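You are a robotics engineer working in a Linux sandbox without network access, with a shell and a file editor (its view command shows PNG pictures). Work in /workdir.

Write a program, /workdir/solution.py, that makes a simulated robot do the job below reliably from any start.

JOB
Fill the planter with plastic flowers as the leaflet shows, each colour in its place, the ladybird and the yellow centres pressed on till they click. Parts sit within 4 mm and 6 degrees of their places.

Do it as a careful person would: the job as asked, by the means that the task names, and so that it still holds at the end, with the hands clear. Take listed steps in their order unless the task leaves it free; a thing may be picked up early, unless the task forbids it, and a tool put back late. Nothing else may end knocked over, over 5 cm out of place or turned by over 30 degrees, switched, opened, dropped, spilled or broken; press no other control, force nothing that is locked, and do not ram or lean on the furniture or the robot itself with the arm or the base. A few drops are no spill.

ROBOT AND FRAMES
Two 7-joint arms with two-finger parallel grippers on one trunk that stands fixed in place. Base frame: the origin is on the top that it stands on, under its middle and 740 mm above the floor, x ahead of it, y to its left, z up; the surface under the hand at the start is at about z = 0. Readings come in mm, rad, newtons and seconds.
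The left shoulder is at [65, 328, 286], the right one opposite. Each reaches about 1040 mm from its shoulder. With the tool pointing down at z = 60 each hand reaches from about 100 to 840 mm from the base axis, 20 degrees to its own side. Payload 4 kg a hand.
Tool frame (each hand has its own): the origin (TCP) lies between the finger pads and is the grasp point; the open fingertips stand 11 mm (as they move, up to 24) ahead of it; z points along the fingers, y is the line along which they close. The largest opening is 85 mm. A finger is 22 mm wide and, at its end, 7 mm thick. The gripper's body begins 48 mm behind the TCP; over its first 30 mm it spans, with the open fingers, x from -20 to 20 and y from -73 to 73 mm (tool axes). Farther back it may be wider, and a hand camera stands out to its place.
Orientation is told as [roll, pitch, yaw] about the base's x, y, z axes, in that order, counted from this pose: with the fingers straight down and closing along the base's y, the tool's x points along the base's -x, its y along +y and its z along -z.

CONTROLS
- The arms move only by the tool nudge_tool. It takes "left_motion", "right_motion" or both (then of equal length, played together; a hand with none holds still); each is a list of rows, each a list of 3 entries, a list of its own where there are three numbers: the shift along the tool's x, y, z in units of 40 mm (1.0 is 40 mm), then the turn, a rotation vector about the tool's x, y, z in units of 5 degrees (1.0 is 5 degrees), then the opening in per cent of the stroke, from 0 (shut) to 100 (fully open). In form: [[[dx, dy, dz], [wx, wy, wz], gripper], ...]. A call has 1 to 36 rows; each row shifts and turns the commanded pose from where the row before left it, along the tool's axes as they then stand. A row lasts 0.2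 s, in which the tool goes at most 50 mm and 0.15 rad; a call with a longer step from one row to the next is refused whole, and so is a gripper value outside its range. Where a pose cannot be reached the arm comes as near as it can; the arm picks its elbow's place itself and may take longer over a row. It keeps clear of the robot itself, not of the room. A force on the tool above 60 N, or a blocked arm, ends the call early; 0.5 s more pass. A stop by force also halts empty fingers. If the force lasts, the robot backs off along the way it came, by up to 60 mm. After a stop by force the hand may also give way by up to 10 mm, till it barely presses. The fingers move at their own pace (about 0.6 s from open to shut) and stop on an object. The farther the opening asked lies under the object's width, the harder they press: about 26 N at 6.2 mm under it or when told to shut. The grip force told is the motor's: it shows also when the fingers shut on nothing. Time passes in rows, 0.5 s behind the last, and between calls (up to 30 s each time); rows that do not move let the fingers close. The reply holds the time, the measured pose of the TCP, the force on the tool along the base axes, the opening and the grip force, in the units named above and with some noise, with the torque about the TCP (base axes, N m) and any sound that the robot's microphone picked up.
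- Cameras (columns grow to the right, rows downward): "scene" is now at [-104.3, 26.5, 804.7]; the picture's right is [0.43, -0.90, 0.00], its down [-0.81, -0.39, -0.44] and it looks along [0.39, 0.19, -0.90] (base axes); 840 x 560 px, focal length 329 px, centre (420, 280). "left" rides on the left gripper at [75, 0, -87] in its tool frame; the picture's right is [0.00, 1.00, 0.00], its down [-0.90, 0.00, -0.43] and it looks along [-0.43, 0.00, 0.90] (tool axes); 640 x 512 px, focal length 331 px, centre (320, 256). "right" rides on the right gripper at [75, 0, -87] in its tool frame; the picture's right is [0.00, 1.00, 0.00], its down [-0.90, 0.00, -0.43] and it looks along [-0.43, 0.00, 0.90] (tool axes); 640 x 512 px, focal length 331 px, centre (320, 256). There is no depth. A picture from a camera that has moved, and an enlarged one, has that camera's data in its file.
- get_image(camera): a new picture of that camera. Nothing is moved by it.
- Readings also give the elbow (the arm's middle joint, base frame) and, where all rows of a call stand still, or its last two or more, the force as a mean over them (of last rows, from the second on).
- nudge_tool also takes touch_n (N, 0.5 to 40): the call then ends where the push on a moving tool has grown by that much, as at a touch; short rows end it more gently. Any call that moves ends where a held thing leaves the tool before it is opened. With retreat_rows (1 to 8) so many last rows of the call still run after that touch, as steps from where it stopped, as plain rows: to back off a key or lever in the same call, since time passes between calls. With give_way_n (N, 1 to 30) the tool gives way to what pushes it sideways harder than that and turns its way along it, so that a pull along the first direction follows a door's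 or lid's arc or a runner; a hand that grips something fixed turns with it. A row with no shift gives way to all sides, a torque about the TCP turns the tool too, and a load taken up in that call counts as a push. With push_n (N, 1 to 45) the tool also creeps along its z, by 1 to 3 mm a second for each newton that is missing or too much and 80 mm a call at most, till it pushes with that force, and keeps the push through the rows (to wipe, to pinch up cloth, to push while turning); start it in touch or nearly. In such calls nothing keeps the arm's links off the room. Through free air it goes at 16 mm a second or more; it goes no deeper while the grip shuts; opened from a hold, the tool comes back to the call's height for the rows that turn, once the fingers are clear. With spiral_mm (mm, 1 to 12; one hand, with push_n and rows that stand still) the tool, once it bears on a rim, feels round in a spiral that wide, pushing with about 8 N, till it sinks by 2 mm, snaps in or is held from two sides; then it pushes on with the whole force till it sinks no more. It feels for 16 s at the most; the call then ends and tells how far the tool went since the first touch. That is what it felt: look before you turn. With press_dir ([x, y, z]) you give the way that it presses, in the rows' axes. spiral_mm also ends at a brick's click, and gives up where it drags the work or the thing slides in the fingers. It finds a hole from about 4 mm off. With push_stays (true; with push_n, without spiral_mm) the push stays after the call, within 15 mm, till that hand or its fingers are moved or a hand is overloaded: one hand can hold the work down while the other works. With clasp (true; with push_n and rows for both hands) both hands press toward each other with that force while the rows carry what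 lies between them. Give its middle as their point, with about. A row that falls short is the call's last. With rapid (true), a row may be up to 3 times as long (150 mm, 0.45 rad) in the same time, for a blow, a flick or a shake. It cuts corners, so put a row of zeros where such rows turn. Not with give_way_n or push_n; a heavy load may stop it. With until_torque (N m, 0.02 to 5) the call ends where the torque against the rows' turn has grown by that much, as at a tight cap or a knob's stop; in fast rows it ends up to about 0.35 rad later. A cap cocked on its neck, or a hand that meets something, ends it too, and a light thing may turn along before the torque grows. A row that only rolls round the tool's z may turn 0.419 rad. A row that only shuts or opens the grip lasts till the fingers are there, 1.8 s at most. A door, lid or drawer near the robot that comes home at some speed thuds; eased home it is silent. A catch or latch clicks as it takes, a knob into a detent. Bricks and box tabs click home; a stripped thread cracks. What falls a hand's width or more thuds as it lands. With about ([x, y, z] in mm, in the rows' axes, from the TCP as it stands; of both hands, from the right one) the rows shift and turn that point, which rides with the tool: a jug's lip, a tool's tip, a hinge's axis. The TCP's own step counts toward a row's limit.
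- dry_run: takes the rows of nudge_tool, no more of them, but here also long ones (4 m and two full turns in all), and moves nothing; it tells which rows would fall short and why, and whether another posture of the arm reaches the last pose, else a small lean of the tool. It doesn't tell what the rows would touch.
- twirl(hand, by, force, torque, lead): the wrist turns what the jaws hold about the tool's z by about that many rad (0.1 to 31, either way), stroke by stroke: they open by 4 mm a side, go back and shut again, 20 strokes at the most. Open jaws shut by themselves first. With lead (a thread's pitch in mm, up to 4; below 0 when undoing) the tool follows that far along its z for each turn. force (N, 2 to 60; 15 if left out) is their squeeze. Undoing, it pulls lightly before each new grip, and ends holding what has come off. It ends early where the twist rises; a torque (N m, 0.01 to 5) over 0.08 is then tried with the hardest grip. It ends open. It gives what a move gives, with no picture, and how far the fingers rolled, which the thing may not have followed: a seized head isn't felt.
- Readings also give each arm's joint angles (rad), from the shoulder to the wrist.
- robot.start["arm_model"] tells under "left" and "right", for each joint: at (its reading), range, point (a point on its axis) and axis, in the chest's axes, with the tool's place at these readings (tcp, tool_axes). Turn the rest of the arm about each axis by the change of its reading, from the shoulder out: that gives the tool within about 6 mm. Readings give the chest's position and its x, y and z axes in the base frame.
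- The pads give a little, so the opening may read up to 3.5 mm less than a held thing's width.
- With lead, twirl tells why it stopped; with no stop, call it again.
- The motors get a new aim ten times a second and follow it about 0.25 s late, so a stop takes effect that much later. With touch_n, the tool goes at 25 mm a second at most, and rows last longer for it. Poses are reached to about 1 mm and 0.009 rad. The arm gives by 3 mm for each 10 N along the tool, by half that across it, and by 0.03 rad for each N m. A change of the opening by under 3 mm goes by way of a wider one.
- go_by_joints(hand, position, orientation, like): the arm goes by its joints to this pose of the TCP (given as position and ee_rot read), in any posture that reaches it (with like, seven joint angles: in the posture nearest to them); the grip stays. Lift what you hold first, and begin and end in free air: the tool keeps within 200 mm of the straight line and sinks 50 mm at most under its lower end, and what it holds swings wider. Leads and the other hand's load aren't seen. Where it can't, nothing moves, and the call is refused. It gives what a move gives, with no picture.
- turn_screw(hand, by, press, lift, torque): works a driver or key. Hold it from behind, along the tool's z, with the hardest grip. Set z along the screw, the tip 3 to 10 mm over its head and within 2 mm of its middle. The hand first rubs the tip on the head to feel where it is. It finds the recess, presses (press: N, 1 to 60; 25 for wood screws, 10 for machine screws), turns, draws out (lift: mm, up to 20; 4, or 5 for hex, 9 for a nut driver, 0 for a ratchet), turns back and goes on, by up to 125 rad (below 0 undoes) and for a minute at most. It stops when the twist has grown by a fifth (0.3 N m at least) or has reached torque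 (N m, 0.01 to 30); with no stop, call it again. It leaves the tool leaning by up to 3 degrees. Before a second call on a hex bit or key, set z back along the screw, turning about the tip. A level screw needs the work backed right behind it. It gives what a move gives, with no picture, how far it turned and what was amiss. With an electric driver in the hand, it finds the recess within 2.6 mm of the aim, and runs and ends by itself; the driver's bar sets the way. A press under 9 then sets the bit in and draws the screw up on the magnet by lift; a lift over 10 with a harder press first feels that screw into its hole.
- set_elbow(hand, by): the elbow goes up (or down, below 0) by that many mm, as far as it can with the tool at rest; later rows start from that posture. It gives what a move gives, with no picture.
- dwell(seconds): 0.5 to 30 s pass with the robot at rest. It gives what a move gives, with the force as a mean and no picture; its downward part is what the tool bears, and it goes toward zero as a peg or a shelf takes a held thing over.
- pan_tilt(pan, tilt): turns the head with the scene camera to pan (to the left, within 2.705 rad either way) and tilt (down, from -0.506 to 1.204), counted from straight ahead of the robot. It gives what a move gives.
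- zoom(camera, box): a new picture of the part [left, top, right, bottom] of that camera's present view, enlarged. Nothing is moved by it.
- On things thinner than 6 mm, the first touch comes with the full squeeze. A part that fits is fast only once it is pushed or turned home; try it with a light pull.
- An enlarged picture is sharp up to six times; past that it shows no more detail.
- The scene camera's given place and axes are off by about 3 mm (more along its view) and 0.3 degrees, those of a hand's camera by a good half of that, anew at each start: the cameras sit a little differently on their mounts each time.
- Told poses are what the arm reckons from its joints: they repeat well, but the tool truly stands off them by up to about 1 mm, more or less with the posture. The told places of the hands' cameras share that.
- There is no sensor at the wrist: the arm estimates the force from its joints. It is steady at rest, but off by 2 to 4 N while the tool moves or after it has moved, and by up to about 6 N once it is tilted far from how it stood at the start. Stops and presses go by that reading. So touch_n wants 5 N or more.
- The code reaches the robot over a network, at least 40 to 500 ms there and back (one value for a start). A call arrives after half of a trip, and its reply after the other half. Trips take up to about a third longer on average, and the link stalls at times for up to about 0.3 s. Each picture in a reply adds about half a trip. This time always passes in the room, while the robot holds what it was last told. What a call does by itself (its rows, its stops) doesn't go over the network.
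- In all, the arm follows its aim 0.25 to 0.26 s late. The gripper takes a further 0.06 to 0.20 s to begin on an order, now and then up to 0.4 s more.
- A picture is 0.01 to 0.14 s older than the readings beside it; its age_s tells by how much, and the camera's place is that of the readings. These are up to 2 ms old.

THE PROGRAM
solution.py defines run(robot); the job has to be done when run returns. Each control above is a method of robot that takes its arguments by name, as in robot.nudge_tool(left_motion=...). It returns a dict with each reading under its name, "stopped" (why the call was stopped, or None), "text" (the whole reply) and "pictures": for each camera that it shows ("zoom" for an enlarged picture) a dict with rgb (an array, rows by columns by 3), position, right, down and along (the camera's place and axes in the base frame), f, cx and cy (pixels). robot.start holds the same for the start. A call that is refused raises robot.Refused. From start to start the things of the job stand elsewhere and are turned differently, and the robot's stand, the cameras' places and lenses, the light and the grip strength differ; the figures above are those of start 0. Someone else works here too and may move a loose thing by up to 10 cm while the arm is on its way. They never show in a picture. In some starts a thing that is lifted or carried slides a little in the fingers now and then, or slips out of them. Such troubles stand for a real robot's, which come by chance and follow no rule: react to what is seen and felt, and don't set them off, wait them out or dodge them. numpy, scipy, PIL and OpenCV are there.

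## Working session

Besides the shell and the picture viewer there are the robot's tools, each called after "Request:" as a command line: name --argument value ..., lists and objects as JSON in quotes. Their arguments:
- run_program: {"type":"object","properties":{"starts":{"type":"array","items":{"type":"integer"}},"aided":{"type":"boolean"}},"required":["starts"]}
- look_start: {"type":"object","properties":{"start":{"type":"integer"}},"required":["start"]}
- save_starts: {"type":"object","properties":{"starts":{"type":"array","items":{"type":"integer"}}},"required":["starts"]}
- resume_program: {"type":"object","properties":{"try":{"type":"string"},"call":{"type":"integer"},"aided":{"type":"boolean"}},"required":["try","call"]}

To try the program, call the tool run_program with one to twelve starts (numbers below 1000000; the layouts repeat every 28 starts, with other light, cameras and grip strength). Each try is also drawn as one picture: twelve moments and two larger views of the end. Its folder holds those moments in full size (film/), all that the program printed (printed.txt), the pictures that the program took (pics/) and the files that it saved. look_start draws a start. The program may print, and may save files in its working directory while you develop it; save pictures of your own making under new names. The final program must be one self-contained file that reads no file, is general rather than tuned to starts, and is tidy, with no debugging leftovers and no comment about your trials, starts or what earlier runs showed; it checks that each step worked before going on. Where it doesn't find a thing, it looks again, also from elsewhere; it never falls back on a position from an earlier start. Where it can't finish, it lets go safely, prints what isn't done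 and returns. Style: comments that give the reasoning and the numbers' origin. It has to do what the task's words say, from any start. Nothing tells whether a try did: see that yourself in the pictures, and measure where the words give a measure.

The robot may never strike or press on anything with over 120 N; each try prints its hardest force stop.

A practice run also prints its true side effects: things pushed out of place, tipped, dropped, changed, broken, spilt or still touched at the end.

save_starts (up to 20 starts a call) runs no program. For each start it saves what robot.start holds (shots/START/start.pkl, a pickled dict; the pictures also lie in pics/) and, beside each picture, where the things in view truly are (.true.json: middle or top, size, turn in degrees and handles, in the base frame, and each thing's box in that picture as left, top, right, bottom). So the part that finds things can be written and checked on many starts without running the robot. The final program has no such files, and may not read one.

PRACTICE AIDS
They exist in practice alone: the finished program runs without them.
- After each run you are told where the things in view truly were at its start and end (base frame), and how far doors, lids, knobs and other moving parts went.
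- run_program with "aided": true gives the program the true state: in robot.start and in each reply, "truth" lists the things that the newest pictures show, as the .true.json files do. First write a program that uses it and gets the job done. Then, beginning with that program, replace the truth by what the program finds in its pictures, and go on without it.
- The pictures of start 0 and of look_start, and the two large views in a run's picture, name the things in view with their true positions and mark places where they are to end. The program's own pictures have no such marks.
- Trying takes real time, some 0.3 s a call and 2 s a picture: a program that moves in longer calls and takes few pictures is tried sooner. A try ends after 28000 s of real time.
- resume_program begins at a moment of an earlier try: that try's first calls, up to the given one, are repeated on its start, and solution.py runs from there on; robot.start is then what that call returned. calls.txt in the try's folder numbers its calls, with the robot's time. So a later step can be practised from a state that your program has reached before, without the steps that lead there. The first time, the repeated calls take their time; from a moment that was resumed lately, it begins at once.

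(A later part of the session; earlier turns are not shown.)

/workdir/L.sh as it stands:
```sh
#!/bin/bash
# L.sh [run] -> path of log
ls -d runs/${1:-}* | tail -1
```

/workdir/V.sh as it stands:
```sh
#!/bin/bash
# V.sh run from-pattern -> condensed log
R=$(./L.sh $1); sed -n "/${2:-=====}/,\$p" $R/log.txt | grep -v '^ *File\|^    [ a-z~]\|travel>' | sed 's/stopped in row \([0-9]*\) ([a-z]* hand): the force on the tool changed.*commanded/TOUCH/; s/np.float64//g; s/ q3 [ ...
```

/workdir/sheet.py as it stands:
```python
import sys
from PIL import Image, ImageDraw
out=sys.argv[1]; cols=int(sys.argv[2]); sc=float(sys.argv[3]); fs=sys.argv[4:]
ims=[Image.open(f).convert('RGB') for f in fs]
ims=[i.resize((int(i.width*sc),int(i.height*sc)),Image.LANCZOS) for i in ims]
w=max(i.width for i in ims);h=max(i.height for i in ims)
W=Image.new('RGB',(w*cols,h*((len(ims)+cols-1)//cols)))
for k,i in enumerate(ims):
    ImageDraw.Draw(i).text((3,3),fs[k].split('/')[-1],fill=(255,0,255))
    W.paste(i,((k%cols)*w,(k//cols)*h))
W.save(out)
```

```bash
cd /workdir && ./V.sh | grep -v '^  \. \|^#\|^grip' | cut -c1-120 | head -150 | sed -n '6,12p;32,150p'
```

```text
   off [ 1.77 -0.16  0.14] yaw -0.0 tilt 0.0 trust 0.93
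===== green short stem of flower 2
choose right [-133.   -5.] cost 5.7
   in hand [-0.88  0.11 -1.67] [ 0.1 -0.5 -0. ] [1.9 1.9] share 1.00 8.9
   in hand [-0.68 -0.01 -1.62] [ 0.1 -0.4 -0. ] [0.2 1.8] share 0.91 8.9
lowered: short 1.2   [ 0.4 -0.7 -0. ] [ 1.6  0.6 -4. ]
   off [ 1.15 -1.89 -0.06] yaw 0.0 tilt 0.0 trust 0.94
===== green tall stem of flower 5
choose right [68.  0.] cost 0.2
   in hand [0.13 0.15 1.51] [-0.1  0.2  0. ] [1.5 1.5] share 0.90 8.9
   in hand [0.25 0.24 2.01] [-0.1  0.2  0. ] [0.5 2.1] share 0.91 8.9
lowered: short -0.7   [ 0.  -0.4 -0. ] [ 2.3  0.3 -3.4]
   off [-0.13 -1.09 -0.14] yaw 0.0 tilt 0.0 trust 0.99
===== teal leaf collar of flower 1
choose right [-81.   0.] cost 19.5
SET DOWN [275.98 212.     0.03] yaw 89.9 tilt 0.2 [22. -0.]
choose right [ 17. -26.] cost 8.6
   in hand [-0.26  0.09 -0.09] [ -5.1  -0.6 -10.3] [6.2 6.2] share 1.00 19.6
SETBACK it has slid too far in the fingers
SET DOWN [260.01 212.     0.01] yaw 101.7 tilt 0.0 [ 16. -25.]
   fallen [((1.79), 0, 0), ((1.66), 1, -1), ((1.65), 2, -1), ((1.43), 180, 0), ((1.37), 177, -2)]
choose right [ 28. -26.] cost 8.6
   in hand [-0.11  0.03  0.08] [-0.1 -0.1 -0.1] [0.2 0.2] share 1.00 20.0
   in hand [-0.13  0.01  0.13] [-0.1 -0.1 -0.2] [0.1 0.2] share 1.00 20.0
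lowered: short 66.2  touch [-0.1  0.6  0. ] [-3.3  1.5  1.5]
lowered: short 66.2  touch [-0.1  0.8  0.1] [-2.4  1.6  1.7]
lowered: short 65.4  touch [-0.4  0.2  0.2] [-2.8  2.5  0.7]
pressed 8 {'spiral_mm': 4} short -2.3 
   off [ 5.07 -0.81 -0.53] yaw 0.3 tilt 0.0 trust 0.99
CORRECT teal leaf collar of flower 1
choose right [ 61. -26.] cost 8.7
lowered: short -0.6 snap  [ 0.1 -0.1 -0. ] [-4.2  2.2  1.1]
   off [ 5.35 -0.95 -0.42] yaw -0.3 tilt 0.0 trust 1.00
   off [ 1.28 -0.73 -0.17] yaw -0.3 tilt 0.0 trust 0.99
===== teal leaf collar of flower 3
choose right [ 7. 26.] cost 8.7
   in hand [ 0.22 -0.02 -0.35] [ 0.  -0.6 -0.1] [0.7 0.7] share 0.99 20.0
SETBACK its seat cannot be made out
SET DOWN [179.99 -12.01   0.01] yaw 150.1 tilt 0.0 [105.  26.]
choose right [105.  26.] cost 9.0
   in hand [-0.21 -0.01 -0.74] [ 2.2  0.5 -4.9] [3.1 3.1] share 0.94 20.0
SETBACK its seat cannot be made out
SET DOWN [260.01 212.02   0.03] yaw 155.2 tilt 0.0 [94. 25.]
choose right [110.  26.] cost 9.0
   in hand [ 0.14 -0.03  0.12] [-0.1  0.3  0. ] [0.2 0.2] share 0.94 20.0
SETBACK its seat cannot be made out
SET DOWN [260.01 212.02   0.04] yaw 149.6 tilt 0.0 [94. 26.]
choose right [94. 26.] cost 8.9
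   fallen [((1.75), 90, 0), ((1.69), 90, 0), ((0.19), 180, 0), ((0.19), 0, 0), ((0.15), 1, 0)]
SETBACK it is no longer where it was seen
   fallen [((1.7), 0, 0), ((1.58), 0, -1), ((1.57), 1, -1), ((1.42), 175, 1), ((1.32), 180, 0)]
choose right [-84.  -5.] cost 33.0
SET DOWN [308.01 196.01   0.02] yaw -29.7 tilt 0.1 [82. -5.]
   fallen [((1.74), 0, 0), ((1.65), 1, -1), ((1.64), 2, -1), ((1.42), 180, 0), ((1.4), 175, 0)]
choose right [-108.   26.] cost 8.9
   in hand [ 0.17  0.02 -0.23] [-0.1 -0.3  0.1] [0.5 0.5] share 0.97 20.0
SETBACK its seat cannot be made out
SET DOWN [180.01 -11.99   0.02] yaw -30.0 tilt 0.0 [105.  26.]
SETBACK there is no clear way
SETBACK there is no clear way
SETBACK there is no clear way
SETBACK there is no clear way
SETBACK there is no clear way
SETBACK there is no clear way
SETBACK there is no clear way
SETBACK there is no clear way
planter [240.71  89.71   0.  ] yaw -23.2 tilt 0.0 leaflet [508.96  25.87   0.  ] yaw 0.8 tilt 0.0 ['red', 'white', 'purp
   teal leaf collar [309.45 556.85  -0.09] yaw -46.5 tilt 0.0
   white head [523.5  439.1   -0.02] yaw -11.5 tilt 0.0
   yellow centre [ 92.65 -65.06  -0.02] yaw 0.0 tilt 0.0
   yellow centre [ 211.69 -171.61   -0.06] yaw 0.0 tilt 0.0
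   yellow centre [ 174.85 -231.61   -0.06] yaw 0.0 tilt 0.0
   yellow centre [ 240.5  -104.79   -0.06] yaw 0.0 tilt 0.0
   yellow centre [436.5   46.61  -0.02] yaw 0.0 tilt 0.0
   orange head [231.96 322.64  -0.07] yaw 19.8 tilt 0.0
   pink head [530.98 589.62  -0.06] yaw -2.0 tilt 0.0
   purple head [ 254.03 -813.26    0.02] yaw -27.9 tilt 0.0
   teal leaf collar [180.01 -11.99   0.02] yaw -30.0 tilt 0.0
real time 593.6802453994751
```

```bash
cd /workdir && cat > P.sh <<'E'
#!/bin/bash
# P.sh run cols scale n1 n2 ... -> pics/a.png of those dbg pictures
R=$(./L.sh $1); C=$2; S=$3; shift 3; F=""; for n in "$@"; do F="$F $R/dbg_$(printf %03d $n).jpg"; done; python3 sheet.py pics/a.png $C $S $F
E
chmod +x P.sh; R=$(./L.sh); ./V.sh "" "collar of flower 1" | grep '^#.*\(tip\|planter\|placed\|sight\|lost\)' | head -24; grep 'scan purple\|scan red' $R/log.txt | head; grep -B12 -m1 'no clear way' $R/log.txt | cut -c1-160
```

```text
#79 sight leaf collar [296.36 225.83  -0.12] yaw -14.1 tilt 0.0 share 0.99
#80 sight leaf collar [296.01 225.27  -0.48] yaw -14.1 tilt 0.0 share 0.99
#82 sight leaf collar [276.03 211.59  -0.05] yaw 89.5 tilt 0.2 share 1.00
#83 sight leaf collar [276.33 210.61  -0.56] yaw 89.5 tilt 0.2 share 1.00
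#88 sight leaf collar [259.62 213.36  -0.15] yaw 104.8 tilt 0.0 share 0.99
#89 sight leaf collar [259.73 212.74  -0.94] yaw 104.9 tilt 0.0 share 1.00
#92 planter  [236.73  92.47   0.  ] yaw -23.3 tilt 0.0 share 0.99
#93 tip tall stem [134.28 147.22  12.  ] yaw 0.0 tilt 0.0 share 0.66
#95 placed leaf collar [134.77 146.29  69.47] yaw -22.9 tilt 0.0 share 0.99
#97 placed leaf collar [134.97 146.05  69.58] yaw -23.5 tilt 0.0 share 1.00
#98 planter  [239.69  90.54   0.  ] yaw -23.4 tilt 0.0 share 0.98
#99 placed leaf collar [134.44 146.24  69.83] yaw -23.7 tilt 0.0 share 0.99
#100 sight leaf collar [364.26 353.38   0.03] yaw 71.8 tilt 0.0 share 0.97
#101 sight leaf collar [363.86 353.32  -0.06] yaw 71.8 tilt 0.0 share 0.97
#104 planter  [240.82  89.61   0.  ] yaw -23.3 tilt 0.0 share 1.00
#105 tip tall stem [244.78  98.79  12.  ] yaw 0.0 tilt 0.0 share 0.00
#106 sight leaf collar [179.54 -12.02  -0.04] yaw 150.2 tilt 0.0 share 0.99
#107 sight leaf collar [179.23 -12.47   0.05] yaw 150.5 tilt 0.0 share 0.97
#110 planter  [240.66  90.64   0.  ] yaw -23.3 tilt 0.0 share 1.00
#111 tip tall stem [244.62  99.02  12.  ] yaw 0.0 tilt 0.0 share 0.00
#112 sight leaf collar [259.82 211.54  -0.01] yaw 167.0 tilt 0.0 share 0.99
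#113 sight leaf collar [259.93 210.61  -0.22] yaw 167.1 tilt 0.0 share 1.00
#116 planter  [240.69  90.75   0.  ] yaw -23.2 tilt 0.0 share 1.00
#117 tip tall stem [244.64  99.94  12.  ] yaw 0.0 tilt 0.0 share 0.00
#6 scan red ladybird [ 335.82 -152.09   -0.07] yaw -3.0 tilt 0.0 share 0.99
#7 scan red ladybird [ 233.67 -618.58   -0.  ] yaw 0.0 tilt 0.0 share 0.00
#23 scan red head [624.33 435.63  -0.03] yaw -5.6 tilt 0.0 share 0.59
#49 scan purple head [ 206.48 -500.29    0.  ] yaw 3.0 tilt 0.0 share 0.00
#72 scan purple head [ 254.03 -813.26    0.02] yaw -27.9 tilt 0.0 share 0.69
  . r 907.9 attempt>put>move [279.2, 84.4, 247.0] [-0.007, 0.461, -0.405] F [1.4, 1.2, 0.9] w 20.0 25.9 q3 -0.028  
#133 tip tall stem [244.65  98.9   12.  ] yaw 0.0 tilt 0.0 share 0.00
SETBACK its seat cannot be made out
SET DOWN [180.01 -11.99   0.02] yaw -30.0 tilt 0.0 [105.  26.]
  . r 910.7 attempt>unload>travel>swing [279.8, 85.6, 246.5] [-0.002, 0.004, -0.129] F [2.4, 1.1, 0.0] w 20.0 25.8 q3 0.002  
  . r 912.6 attempt>unload>travel>swing [184.6, -15.7, 247.5] [0.002, -0.003, -0.12] F [1.2, 3.2, -0.4] w 20.0 25.9 q3 0.023  
  . r 914.8 attempt>unload>travel>swing [185.2, -15.0, 246.8] [0.0, 0.465, -0.524] F [1.7, 1.3, 1.8] w 20.0 26.2 q3 -0.026  
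  . r 916.8 unload>travel>move [184.9, -14.7, 48.5] [0.0, 0.464, -0.522] F [1.3, 2.1, 1.8] w 20.0 25.6 q3 -0.15  
  . r 919.2 attempt>unload [184.7, -14.7, 28.6] [0.0, 0.464, -0.524] F [1.1, 1.0, 1.2] w 20.0 25.2 q3 -0.183  
  . r 920.4 unload>release>set_opening>rest [184.6, -14.8, 28.6] [0.0, 0.464, -0.522] F [0.9, 1.3, 1.3] w 29.2 0.1 q3 -0.183  
  . r 922.2 attempt>unload>move [185.3, -15.6, 89.0] [0.002, 0.463, -0.522] F [1.3, 1.5, 1.3] w 28.9 0.1 q3 -0.098  
  . r 923.9 approach>examine>set_opening>rest [185.2, -15.5, 88.7] [0.0, 0.463, -0.522] F [2.4, 0.9, 1.9] w 85.1 0.0 q3 -0.099  
SETBACK there is no clear way
```

```bash
cd /workdir && wc -l src/*.py && cat src/a_kit.py src/b_parts.py src/c_vision.py
```

```text
  102 src/a_kit.py
  129 src/b_parts.py
  230 src/c_vision.py
  220 src/d_find.py
  222 src/e_arm.py
  107 src/f_table.py
   99 src/g_pilot.py
  268 src/h_scout.py
  159 src/i_plan.py
  297 src/j_job.py
   40 src/z_debug.py
 1873 total
"""Builds the flower planter kit as its leaflet shows.

The scene camera finds the parts and reads the leaflet. The fits are only 0.3 mm
loose, with lead-ins of about 1.4 mm, so every part and every seat is measured again
from close by, by fitting its outline in a calibrated hand camera. Lengths are in mm,
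angles in rad, and a pose is a 4 x 4 matrix in the base frame.
"""
import functools
import itertools
import math
from collections import Counter, namedtuple

import cv2
import numpy as np
from scipy.optimize import least_squares, linear_sum_assignment
from scipy.spatial.transform import Rotation

# ---------------------------------------------------------------- geometry

UP = np.array([0.0, 0.0, 1.0])
FINGERS_DOWN = np.diag([-1.0, 1.0, -1.0])  # the tool's axes at roll = pitch = yaw = 0


class Setback(Exception):
    """A step did not work out; the caller looks again and retries."""


def wrap(angle, period=2 * math.pi):
    return (angle + period / 2) % period - period / 2


def norm(vector):
    return float(np.linalg.norm(vector))


def turn(vector):
    return cv2.Rodrigues(np.asarray(vector, float))[0]


def turn_vector(matrix):
    return Rotation.from_matrix(matrix).as_rotvec()


def heading(angle):
    return np.array([math.cos(angle), math.sin(angle), 0.0])


def bearing(vector):
    return math.atan2(vector[1], vector[0])


def pose_of(position, axes=np.eye(3)):
    pose = np.eye(4)
    pose[:3, :3], pose[:3, 3] = axes, position
    return pose


def upright(position, yaw=0.0):
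    return pose_of(position, turn(UP * yaw))


def shifted(pose, shift):
    return pose_of(pose[:3, 3] + shift, pose[:3, :3])


def inverse(pose):
    return pose_of(-pose[:3, :3].T @ pose[:3, 3], pose[:3, :3].T)


def carry(pose, points):
    return np.asarray(points, float) @ pose[:3, :3].T + pose[:3, 3]


def yaw_of(pose):
    return bearing(pose[:3, 0])


def tilt_of(pose):
    return math.acos(np.clip(pose[2, 2], -1, 1))


def apart(a, b):
    """Level distance between two poses."""
    return norm(a[:2, 3] - b[:2, 3])


def tool_axes(yaw, lean=0.0):
    """Fingers down, turned by yaw, then leant about the line on which they close."""
    return turn(UP * yaw) @ FINGERS_DOWN @ turn([0, lean, 0])


def lathe(profile, x=0.0, y=0.0, sides=36):
    """Corners of a convex round body, from (radius, height) pairs."""
    angles = np.arange(sides) * 2 * math.pi / sides
    return np.array([[x + r * math.cos(a), y + r * math.sin(a), z]
                     for r, z in profile for a in angles])


def block(xs, ys, zs):
    return np.array(list(itertools.product(xs, ys, zs)), float)


# ---------------------------------------------------------------- the kit
# Sizes are measured in close-up pictures. Each body's origin is the middle of its underside.

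class Kind:
    """A sort of part.

    pieces: convex bodies that make up its shape; folds: how often it looks alike in a full
    turn (0: round); spins: the tool's yaws that can grip it; grasped: the only points that
    the fingers may close on; sight: how far back from its seat it must be held for the
    hand camera to see past it."""

    def __init__(self, name, pieces, folds=0, spins=range(0, 360, 15), grasped=None, sight=45):
        self.name, self.pieces, self.folds = name, pieces, folds
        self.spins, self.sight = np.radians(spins), sight
        self.corners = np.vstack(pieces)
        self.grasped = self.corners if grasped is None else grasped
        self.height = self.corners[:, 2].max()
        self.radius = np.hypot(*self.corners[:, :2].T).max()

    def alike(self):
        """The turns about its axis that leave it as it was."""
        return np.linspace(0, 2 * math.pi, self.folds or 24, endpoint=False)

    def middle(self, pose):
        return carry(pose, UP * self.height / 2)

    def bottom(self, pose):
        return carry(pose, self.corners)[:, 2].min()

    def resting(self, axes, place):
        """Its pose with these axes, its middle over the place and its lowest point level with it."""
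        pose = pose_of(place - axes[:, 2] * self.height / 2, axes)
        return shifted(pose, UP * (place[2] - self.bottom(pose)))


def stem_pieces(length):
    return [lathe([(5, 0), (6, 1), (6, STEM_STEP)]),
            lathe([(4.5, STEM_STEP), (4.5, length - STEM_TIP)]),
            lathe([(3, length - STEM_TIP), (3, length - 1.3), (1.7, length)])]


STEM_STEP, STEM_TIP = 58.0, 20.0  # length of the thick foot and of the thin tip
DOME = [(1, 0), (1, 8.5), (0.95, 10), (0.85, 11), (0.63, 12), (0.15, 13)]
LEAF = np.array([[x, side * half, 1.8 + 0.27 * x + face]
                 for x, half in [(7, 3.8), (10, 7.2), (13, 9.4), (17, 10.1), (21, 8.9), (25, 5.7),
                                 (30.6, 0.2)] for side in (-1, 1) for face in (0, 3.2)])
PETAL = np.vstack([lathe([(8.7, 0), (9.2, 3), (8.9, 9), (7.3, 11.3), (5.5, 12.4)], x=15.9),
                   [[0, 0, 0], [0, 0, 8]]])

# A stem is held by its middle section with its tip well short of the palm. A collar is
# held across its hub, a head between one petal and the two opposite it, and the ladybird
# anywhere but on its bump of a head.
TALL = Kind("tall stem", stem_pieces(144), grasped=lathe([(4.5, 101)]))
SHORT = Kind("short stem", stem_pieces(104), grasped=lathe([(4.5, 76)]))
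COLLAR = Kind("leaf collar", [lathe([(10, 0), (10, 14)]), LEAF, LEAF * [-1, 1, 1]],
              folds=2, spins=(0, 180), sight=70)
HEAD = Kind("head", [PETAL @ turn(UP * k * 0.4 * math.pi) for k in range(5)],
            folds=5, spins=range(18, 360, 36), sight=60)
CENTRE = Kind("centre", [lathe([(9 * r, z) for r, z in DOME])])
LADYBIRD = Kind("ladybird", [lathe([(10.4 * r, z) for r, z in DOME])], folds=1,
                spins=[side + off for side in (0, 180) for off in range(-45, 46, 15)])
STEMS, SNAPS = (TALL, SHORT), (CENTRE, LADYBIRD)
HEAD_COLOURS = ("red", "white", "purple", "orange", "pink")
# The ladybird's black head and spots: distance from its axis, degrees from its x, radius.
MARKINGS = [(7.6, 0, 2.6)] + [(r, side * a, 1.2) for r, a in [(3.7, 65), (7.2, 108), (6.15, 150)]
                              for side in (-1, 1)]

PLANTER_TOP, HOLE_RIM, HOLE_FLOOR = 40.0, 38.4, 12.0  # the dark rim lies under the lead-in
PLANTER = [np.vstack([lathe([(14, 0), (14, PLANTER_TOP)], x, y, 24)
                      for x in (-141, 141) for y in (-23, 23)])]
HOLES = np.array([[x, 10.0, HOLE_RIM] for x in range(-120, 121, 60)])
HOLE = [lathe([(6.3, 0)])]
PEG_AT = np.array([-90.0, -21.0, PLANTER_TOP])
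PEG = [lathe([(3, 0), (3, 5.8), (1.8, 7)])]
SNAP_DEPTH = 7.0  # how far the peg or a stem's tip goes into its cap
RACK_TOP, RACK_FLOOR, RACK_PITCH = 38.0, 6.0, 46.0
RACK = [block((-113, 113), (-25, 25), (0, RACK_TOP))]
# The leaflet is an A3 board leaning back by 30 degrees. In its view from above, the five
# yellow centres make a level row; its origin is on the table under the middle one.
DOT_HEIGHT, DOT_PITCH, LEAFLET_LEAN = 59.5, 23.6, math.radians(30)
LEAFLET = [block((x - 34, x - 19), (-77, 345), (0, 1.74 * (x + 15))) for x in range(0, 150, 15)]


class Part:
    """A loose part. One that has `fallen` may lie any way up."""

    def __init__(self, kind, colour, pose, fallen=False):
        self.kind, self.colour, self.pose, self.fallen = kind, colour, pose, fallen
        self.failed = []  # holds that did not work

    def middle(self):
        return self.kind.middle(self.pose)


class Seat:
    """Where a part belongs, in the planter's frame. `depth` is how far the part slides
    after first meeting what takes it, and `stem` is the kind of stem in its hole."""

    def __init__(self, kind, colour, hole=None):
        self.kind, self.colour, self.hole = kind, colour, hole
        self.filled = self.home = self.checked = False
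        if kind is LADYBIRD:
            self.stem, self.depth, self.place = None, SNAP_DEPTH, upright(PEG_AT, -math.pi / 2)
            return
        self.stem = SHORT if hole % 2 else TALL
        if kind in STEMS:
            entry, self.depth = PLANTER_TOP, PLANTER_TOP - HOLE_FLOOR
        else:
            entry = HOLE_FLOOR + self.stem.height
            self.depth = {COLLAR: TALL.height - STEM_STEP, HEAD: STEM_TIP, CENTRE: SNAP_DEPTH}[kind]
        self.place = upright([*HOLES[hole, :2], entry - self.depth])

    def __str__(self):
        where = "" if self.hole is None else f" of flower {self.hole + 1}"
        return f"{self.colour} {self.kind.name}{where}"


def seats_in_order(colours):
    """The leaflet's steps 2 to 4. Within a step, low parts go first, so that the hand
    never has to work between taller neighbours."""
    low_first = (1, 3, 0, 2, 4)
    seats = [Seat(LADYBIRD, "red")]
    seats += [Seat(SHORT if hole % 2 else TALL, "green", hole) for hole in low_first]
    seats += [Seat(COLLAR, "teal", hole) for hole in (0, 2, 4)]
    for hole in low_first:
        seats += [Seat(HEAD, colours[hole], hole), Seat(CENTRE, "yellow", hole)]
    return seats


# ---------------------------------------------------------------- pictures

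# Pictures are scaled so that the table top gets this colour. Hue (degrees) and strength
# are then taken in the plane (log red/green, log blue/green) about the colour of white
# plastic. Each entry gives the hue sector that a colour fills and its least strength.
TABLE_RGB = np.array([170.0, 153.0, 120.0])
NEUTRAL = (0.05, -0.12)
HUES = {"red": (-22, 17, 0.55), "pink": (17, 48, 0.25), "purple": (48, 100, 0.24),
        "blue": (105, 160, 0.2), "teal": (160, 205, 0.3), "green": (210, 258, 0.4),
        "yellow": (260, 292, 0.42), "orange": (292, 338, 0.62)}


class View:
    """One picture with its camera. `mount` corrects the camera's told place and axes."""

    def __init__(self, picture, mount=np.zeros(6)):
        self.rgb = np.asarray(picture["rgb"], np.float32)
        self.f = picture["f"]
        self.centre = np.array([picture["cx"], picture["cy"]]) - 0.5
        self.size = np.array(self.rgb.shape[1::-1])
        axes = np.array([picture["right"], picture["down"], picture["along"]]).T
        self.told = pose_of(picture["position"], Rotation.from_matrix(axes).as_matrix())
        self.remount(mount)
        self.gain = np.ones(3, np.float32)
        self.hidden = np.zeros(self.rgb.shape[:2], np.uint8)
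        self._tints = None

    def remount(self, mount):
        camera = self.told @ pose_of(mount[:3], turn(mount[3:]))
        self.eye, self.axes = camera[:3, 3], camera[:3, :3]

    def project(self, points):
        local = (np.asarray(points, float) - self.eye) @ self.axes
        return self.centre + self.f * local[..., :2] / np.maximum(local[..., 2:], 1.0)

    def on_level(self, pixels, z):
        """Where the rays through these pixels meet the height z."""
        flat = (np.asarray(pixels, float) - self.centre) / self.f
        rays = flat @ self.axes[:, :2].T + self.axes[:, 2]
        return self.eye + rays * (z - self.eye[2]) / np.minimum(rays[..., 2:], -1e-3)

    def scale(self, point):
        """Pixels to the millimetre at this point."""
        return self.f / max((point - self.eye) @ self.axes[:, 2], 1.0)

    def shows(self, pixels):
        inside = ((pixels >= 1) & (pixels <= self.size - 2)).all(axis=-1)
        return inside & (pick(self.hidden, pixels) == 0)

    def cover(self, pieces, pose=np.eye(4), grow=0.0):
        """Mask of what these convex pieces cover, widened by `grow` mm."""
        mask = np.zeros(self.rgb.shape[:2], np.uint8)
        for piece in pieces:
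            points = carry(pose, piece)
            if ((points - self.eye) @ self.axes[:, 2]).min() > 10:
                hull = cv2.convexHull(self.project(points).round().astype(np.int32))
                cv2.fillConvexPoly(mask, hull, 1)
                if grow:
                    width = int(2 * grow * self.scale(points.mean(axis=0)))
                    cv2.polylines(mask, [hull], True, 1, min(max(width, 1), 250))
        return mask

    def hide(self, pieces, pose):
        self.hidden |= self.cover(pieces, pose, 0.6)

    def balance(self, table_points):
        """Evens out exposure and colour cast, given points where the table is bare."""
        pixels = self.project(table_points)
        found = pick(self.rgb, pixels[self.shows(pixels)]) + 4
        warmth = np.log(found[:, 0] / found[:, 2])
        found = found[(warmth > -0.02) & (warmth < 0.75) & (found[:, 1] > 55)]
        if len(found) > 30:
            self.gain = (TABLE_RGB / np.median(found, axis=0)).astype(np.float32)
            self._tints = None

    def tints(self):
        """Per pixel: log red/green, log blue/green, log brightness against the table."""
        if self._tints is None:
            logs = np.log((cv2.GaussianBlur(self.rgb, (0, 0), 0.7) + 4) * self.gain)
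            self._tints = np.dstack([logs[..., 0] - logs[..., 1], logs[..., 2] - logs[..., 1],
                                     logs.max(axis=2) - math.log(TABLE_RGB[0])])
        return self._tints

    def colour(self, name):
        tints = self.tints()
        a, b, light = tints[..., 0] - NEUTRAL[0], tints[..., 1] - NEUTRAL[1], tints[..., 2]
        strength = np.hypot(a, b)
        if name == "white":
            mask = (b - a > -0.08) & (strength < 0.3) & (light > -0.4)
        elif name == "greenish":  # a glossy stem seen end on mirrors what is under it
            mask = tints[..., :2].max(axis=2) < -0.08
        else:
            low, high, least = HUES[name]
            hue = np.degrees(np.arctan2(b, a))
            mask = ((hue - low) % 360 < high - low) & (strength > least) & (light > -1.7)
        return (mask & (self.hidden == 0)).astype(np.uint8)


def pick(image, pixels):
    """The nearest pixels' values; beyond the border, the border's."""
    columns = np.clip(np.rint(pixels[..., 0]), 0, image.shape[1] - 1).astype(int)
    rows = np.clip(np.rint(pixels[..., 1]), 0, image.shape[0] - 1).astype(int)
    return image[rows, columns]


def sample(image, pixels):
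    """Interpolated values for a two-dimensional array of pixels."""
    pixels = np.asarray(pixels, np.float32)
    return cv2.remap(np.asarray(image, np.float32), pixels[..., 0], pixels[..., 1],
                     cv2.INTER_LINEAR, borderMode=cv2.BORDER_REPLICATE)


def disc(radius):
    side = 2 * max(int(round(radius)), 1) + 1
    return cv2.getStructuringElement(cv2.MORPH_ELLIPSE, (side, side))


def blobs(mask, least):
    """The pixels of each connected patch with at least so many of them, largest first."""
    count, labels, stats, _ = cv2.connectedComponentsWithStats(mask, connectivity=4)
    for label in sorted(range(1, count), key=lambda k: -stats[k, 4]):
        x, y, w, h, area = stats[label]
        if area >= least:
            yield np.argwhere(labels[y:y + h, x:x + w] == label)[:, ::-1] + [x, y]


# ---------------------------------------------------------------- outline fitting

def outline(view, pieces, pose, spacing):
    """Points of a body (its own frame) on its outline, and their normals in the picture."""
    hulls = []
    for piece in pieces:
        pixels = view.project(carry(pose, piece))
        order = cv2.convexHull(pixels.astype(np.float32), returnPoints=False)[:, 0]
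        order = np.append(order, order[0])
        edges = np.diff(pixels[order], axis=0)
        lengths = np.maximum(np.hypot(*edges.T), 1e-6)
        normals = edges[:, ::-1] * [1, -1] / lengths[:, None]
        hulls.append((piece[order], lengths, normals, (pixels[order[:-1]] * normals).sum(axis=1)))
    step = spacing * view.scale(pose[:3, 3])
    all_points, all_normals = [], []
    for index, (corners, lengths, normals, _) in enumerate(hulls):
        marks = np.append(0, np.cumsum(lengths))
        along = np.arange(step / 2, marks[-1], step)
        points = np.column_stack([np.interp(along, marks, column) for column in corners.T])
        normals = normals[np.searchsorted(marks, along) - 1]
        beyond = view.project(carry(pose, points)) + normals * step / 2
        keep = view.shows(beyond) & view.shows(beyond - normals * step)
        for other, (_, _, sides, offsets) in enumerate(hulls):
            if other != index:
                keep &= (beyond @ sides.T - offsets).max(axis=1) > 0
        all_points.append(points[keep])
        all_normals.append(normals[keep])
    return np.vstack(all_points), np.vstack(all_normals)


def likeness(view, pieces, pose):
    """How much each pixel looks like the body rather than like what surrounds it (0 to 1).
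    The colours are learnt from the picture itself, so light and background do not matter."""
    inside = (view.cover(pieces, pose) > 0) & (view.hidden == 0)
    around = (view.cover(pieces, pose, 7) > 0) & ~inside
    cells = np.clip((view.tints() + [1.6, 1.6, 2.4]) / [0.05, 0.05, 0.2], 0, [63, 63, 15])
    cells = cells.astype(np.int32) @ np.array([64 * 16, 16, 1], np.int32)
    shares = []
    for region in (inside, around):
        counts = np.bincount(cells[region], minlength=64 * 64 * 16).reshape(64, 64, 16)
        counts = cv2.GaussianBlur(counts.astype(np.float32), (0, 0), 0.7)
        shares.append(counts.ravel() / max(region.sum(), 1))
    return (shares[0] / (shares[0] + shares[1] + 1e-6))[cells].astype(np.float32)


def find_edges(view, inside, pixels, normals, reach, scale):
    """Along each normal, how far off (px) the body ends, and how clearly (0 to 1)."""
    band = max(int(1.2 * scale), 2)
    steps = np.arange(-int(reach * scale) - band - 1, int(reach * scale) + band + 2)
    lines = pixels[:, None] + normals[:, None] * steps[:, None]
    sums = np.cumsum(sample(inside, lines), axis=1)
    drop = (2 * sums[:, band:-band] - sums[:, :-2 * band] - sums[:, 2 * band:]) / band
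    places = steps[band:-band] + 0.5
    best = np.argmax(drop - 0.15 * np.abs(places) / places[-1], axis=1)
    # The colour classes say which edge it is; the colour's steepest change says where.
    change = np.square(np.diff(sample(view.rgb, lines), axis=1)).sum(axis=2)
    near = np.abs(places - places[best, None]) <= max(0.3 * scale, 1.5)
    weights = np.square(change[:, band:band + len(places)]) * near + 1e-6 * near
    return (weights * places).sum(axis=1) / weights.sum(axis=1), drop[np.arange(len(best)), best]


def fit(views, pieces, pose, doubt, colour=None, reach=4.0, above=-np.inf, spacing=1.0,
        axes=np.eye(3), pivot=np.zeros(3)):
    """Moves a body until its outline lies on the edges in all the views.

    `doubt` is how far the first guess may be off: three shifts and three turns along
    `axes`, about its point `pivot`. Only the body above the height `above` is used.
    Returns the pose and the share of the outline that found its edge."""
    doubt = np.kron(np.eye(2), axes) * doubt
    moved, share = np.zeros(6), 0.0
    for span in (reach, reach, max(reach / 2, 1.5), 1.5, 1.2):
        slopes, gaps, clarity, slack = [], [], [], []
        for view in views:
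            points, normals = outline(view, pieces, pose, spacing)
            keep = points[:, 2] > above
            if keep.sum() < 6:
                continue
            points, normals = carry(pose, points[keep]), normals[keep]
            pixels, scale = view.project(points), view.scale(points.mean(axis=0))
            inside = view.colour(colour) if colour else likeness(view, pieces, pose)
            gap, clear = find_edges(view, inside, pixels, normals, span, scale)
            slope = np.column_stack([((view.project(points + 0.1 * axis) - pixels) * normals)
                                     .sum(axis=1) for axis in np.eye(3)]) * 10 / scale
            slopes.append(np.hstack([slope, np.cross(points - carry(pose, pivot), slope)]))
            gaps.append(gap / scale)
            clarity.append(clear)
            slack.append(np.full(len(gap), 0.6 + 1.0 / scale))
        if not slopes:
            return pose, 0.0
        slopes, gaps = np.vstack(slopes) @ doubt, np.concatenate(gaps)
        clear = np.concatenate(clarity) > 0.3
        step = np.zeros(6)
        for width in (span, span / 2, span / 4, span / 4):
            # Neighbouring edge points err together, so each counts as good to 0.5 mm only.
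            weights = clear / (1 + ((gaps - slopes @ step) / width) ** 2) ** 2 / 0.5 ** 2
            step = np.linalg.solve(slopes.T * weights @ slopes + np.eye(6),
                                   slopes.T * weights @ gaps - moved)
        moved += step
        share = float(np.mean(clear & (np.abs(gaps - slopes @ step) < np.concatenate(slack))))
        step = doubt @ step
        pose = pose_of(carry(pose, pivot) + step[:3], turn(step[3:]) @ pose[:3, :3]) @ pose_of(-pivot)
    return pose, share
```

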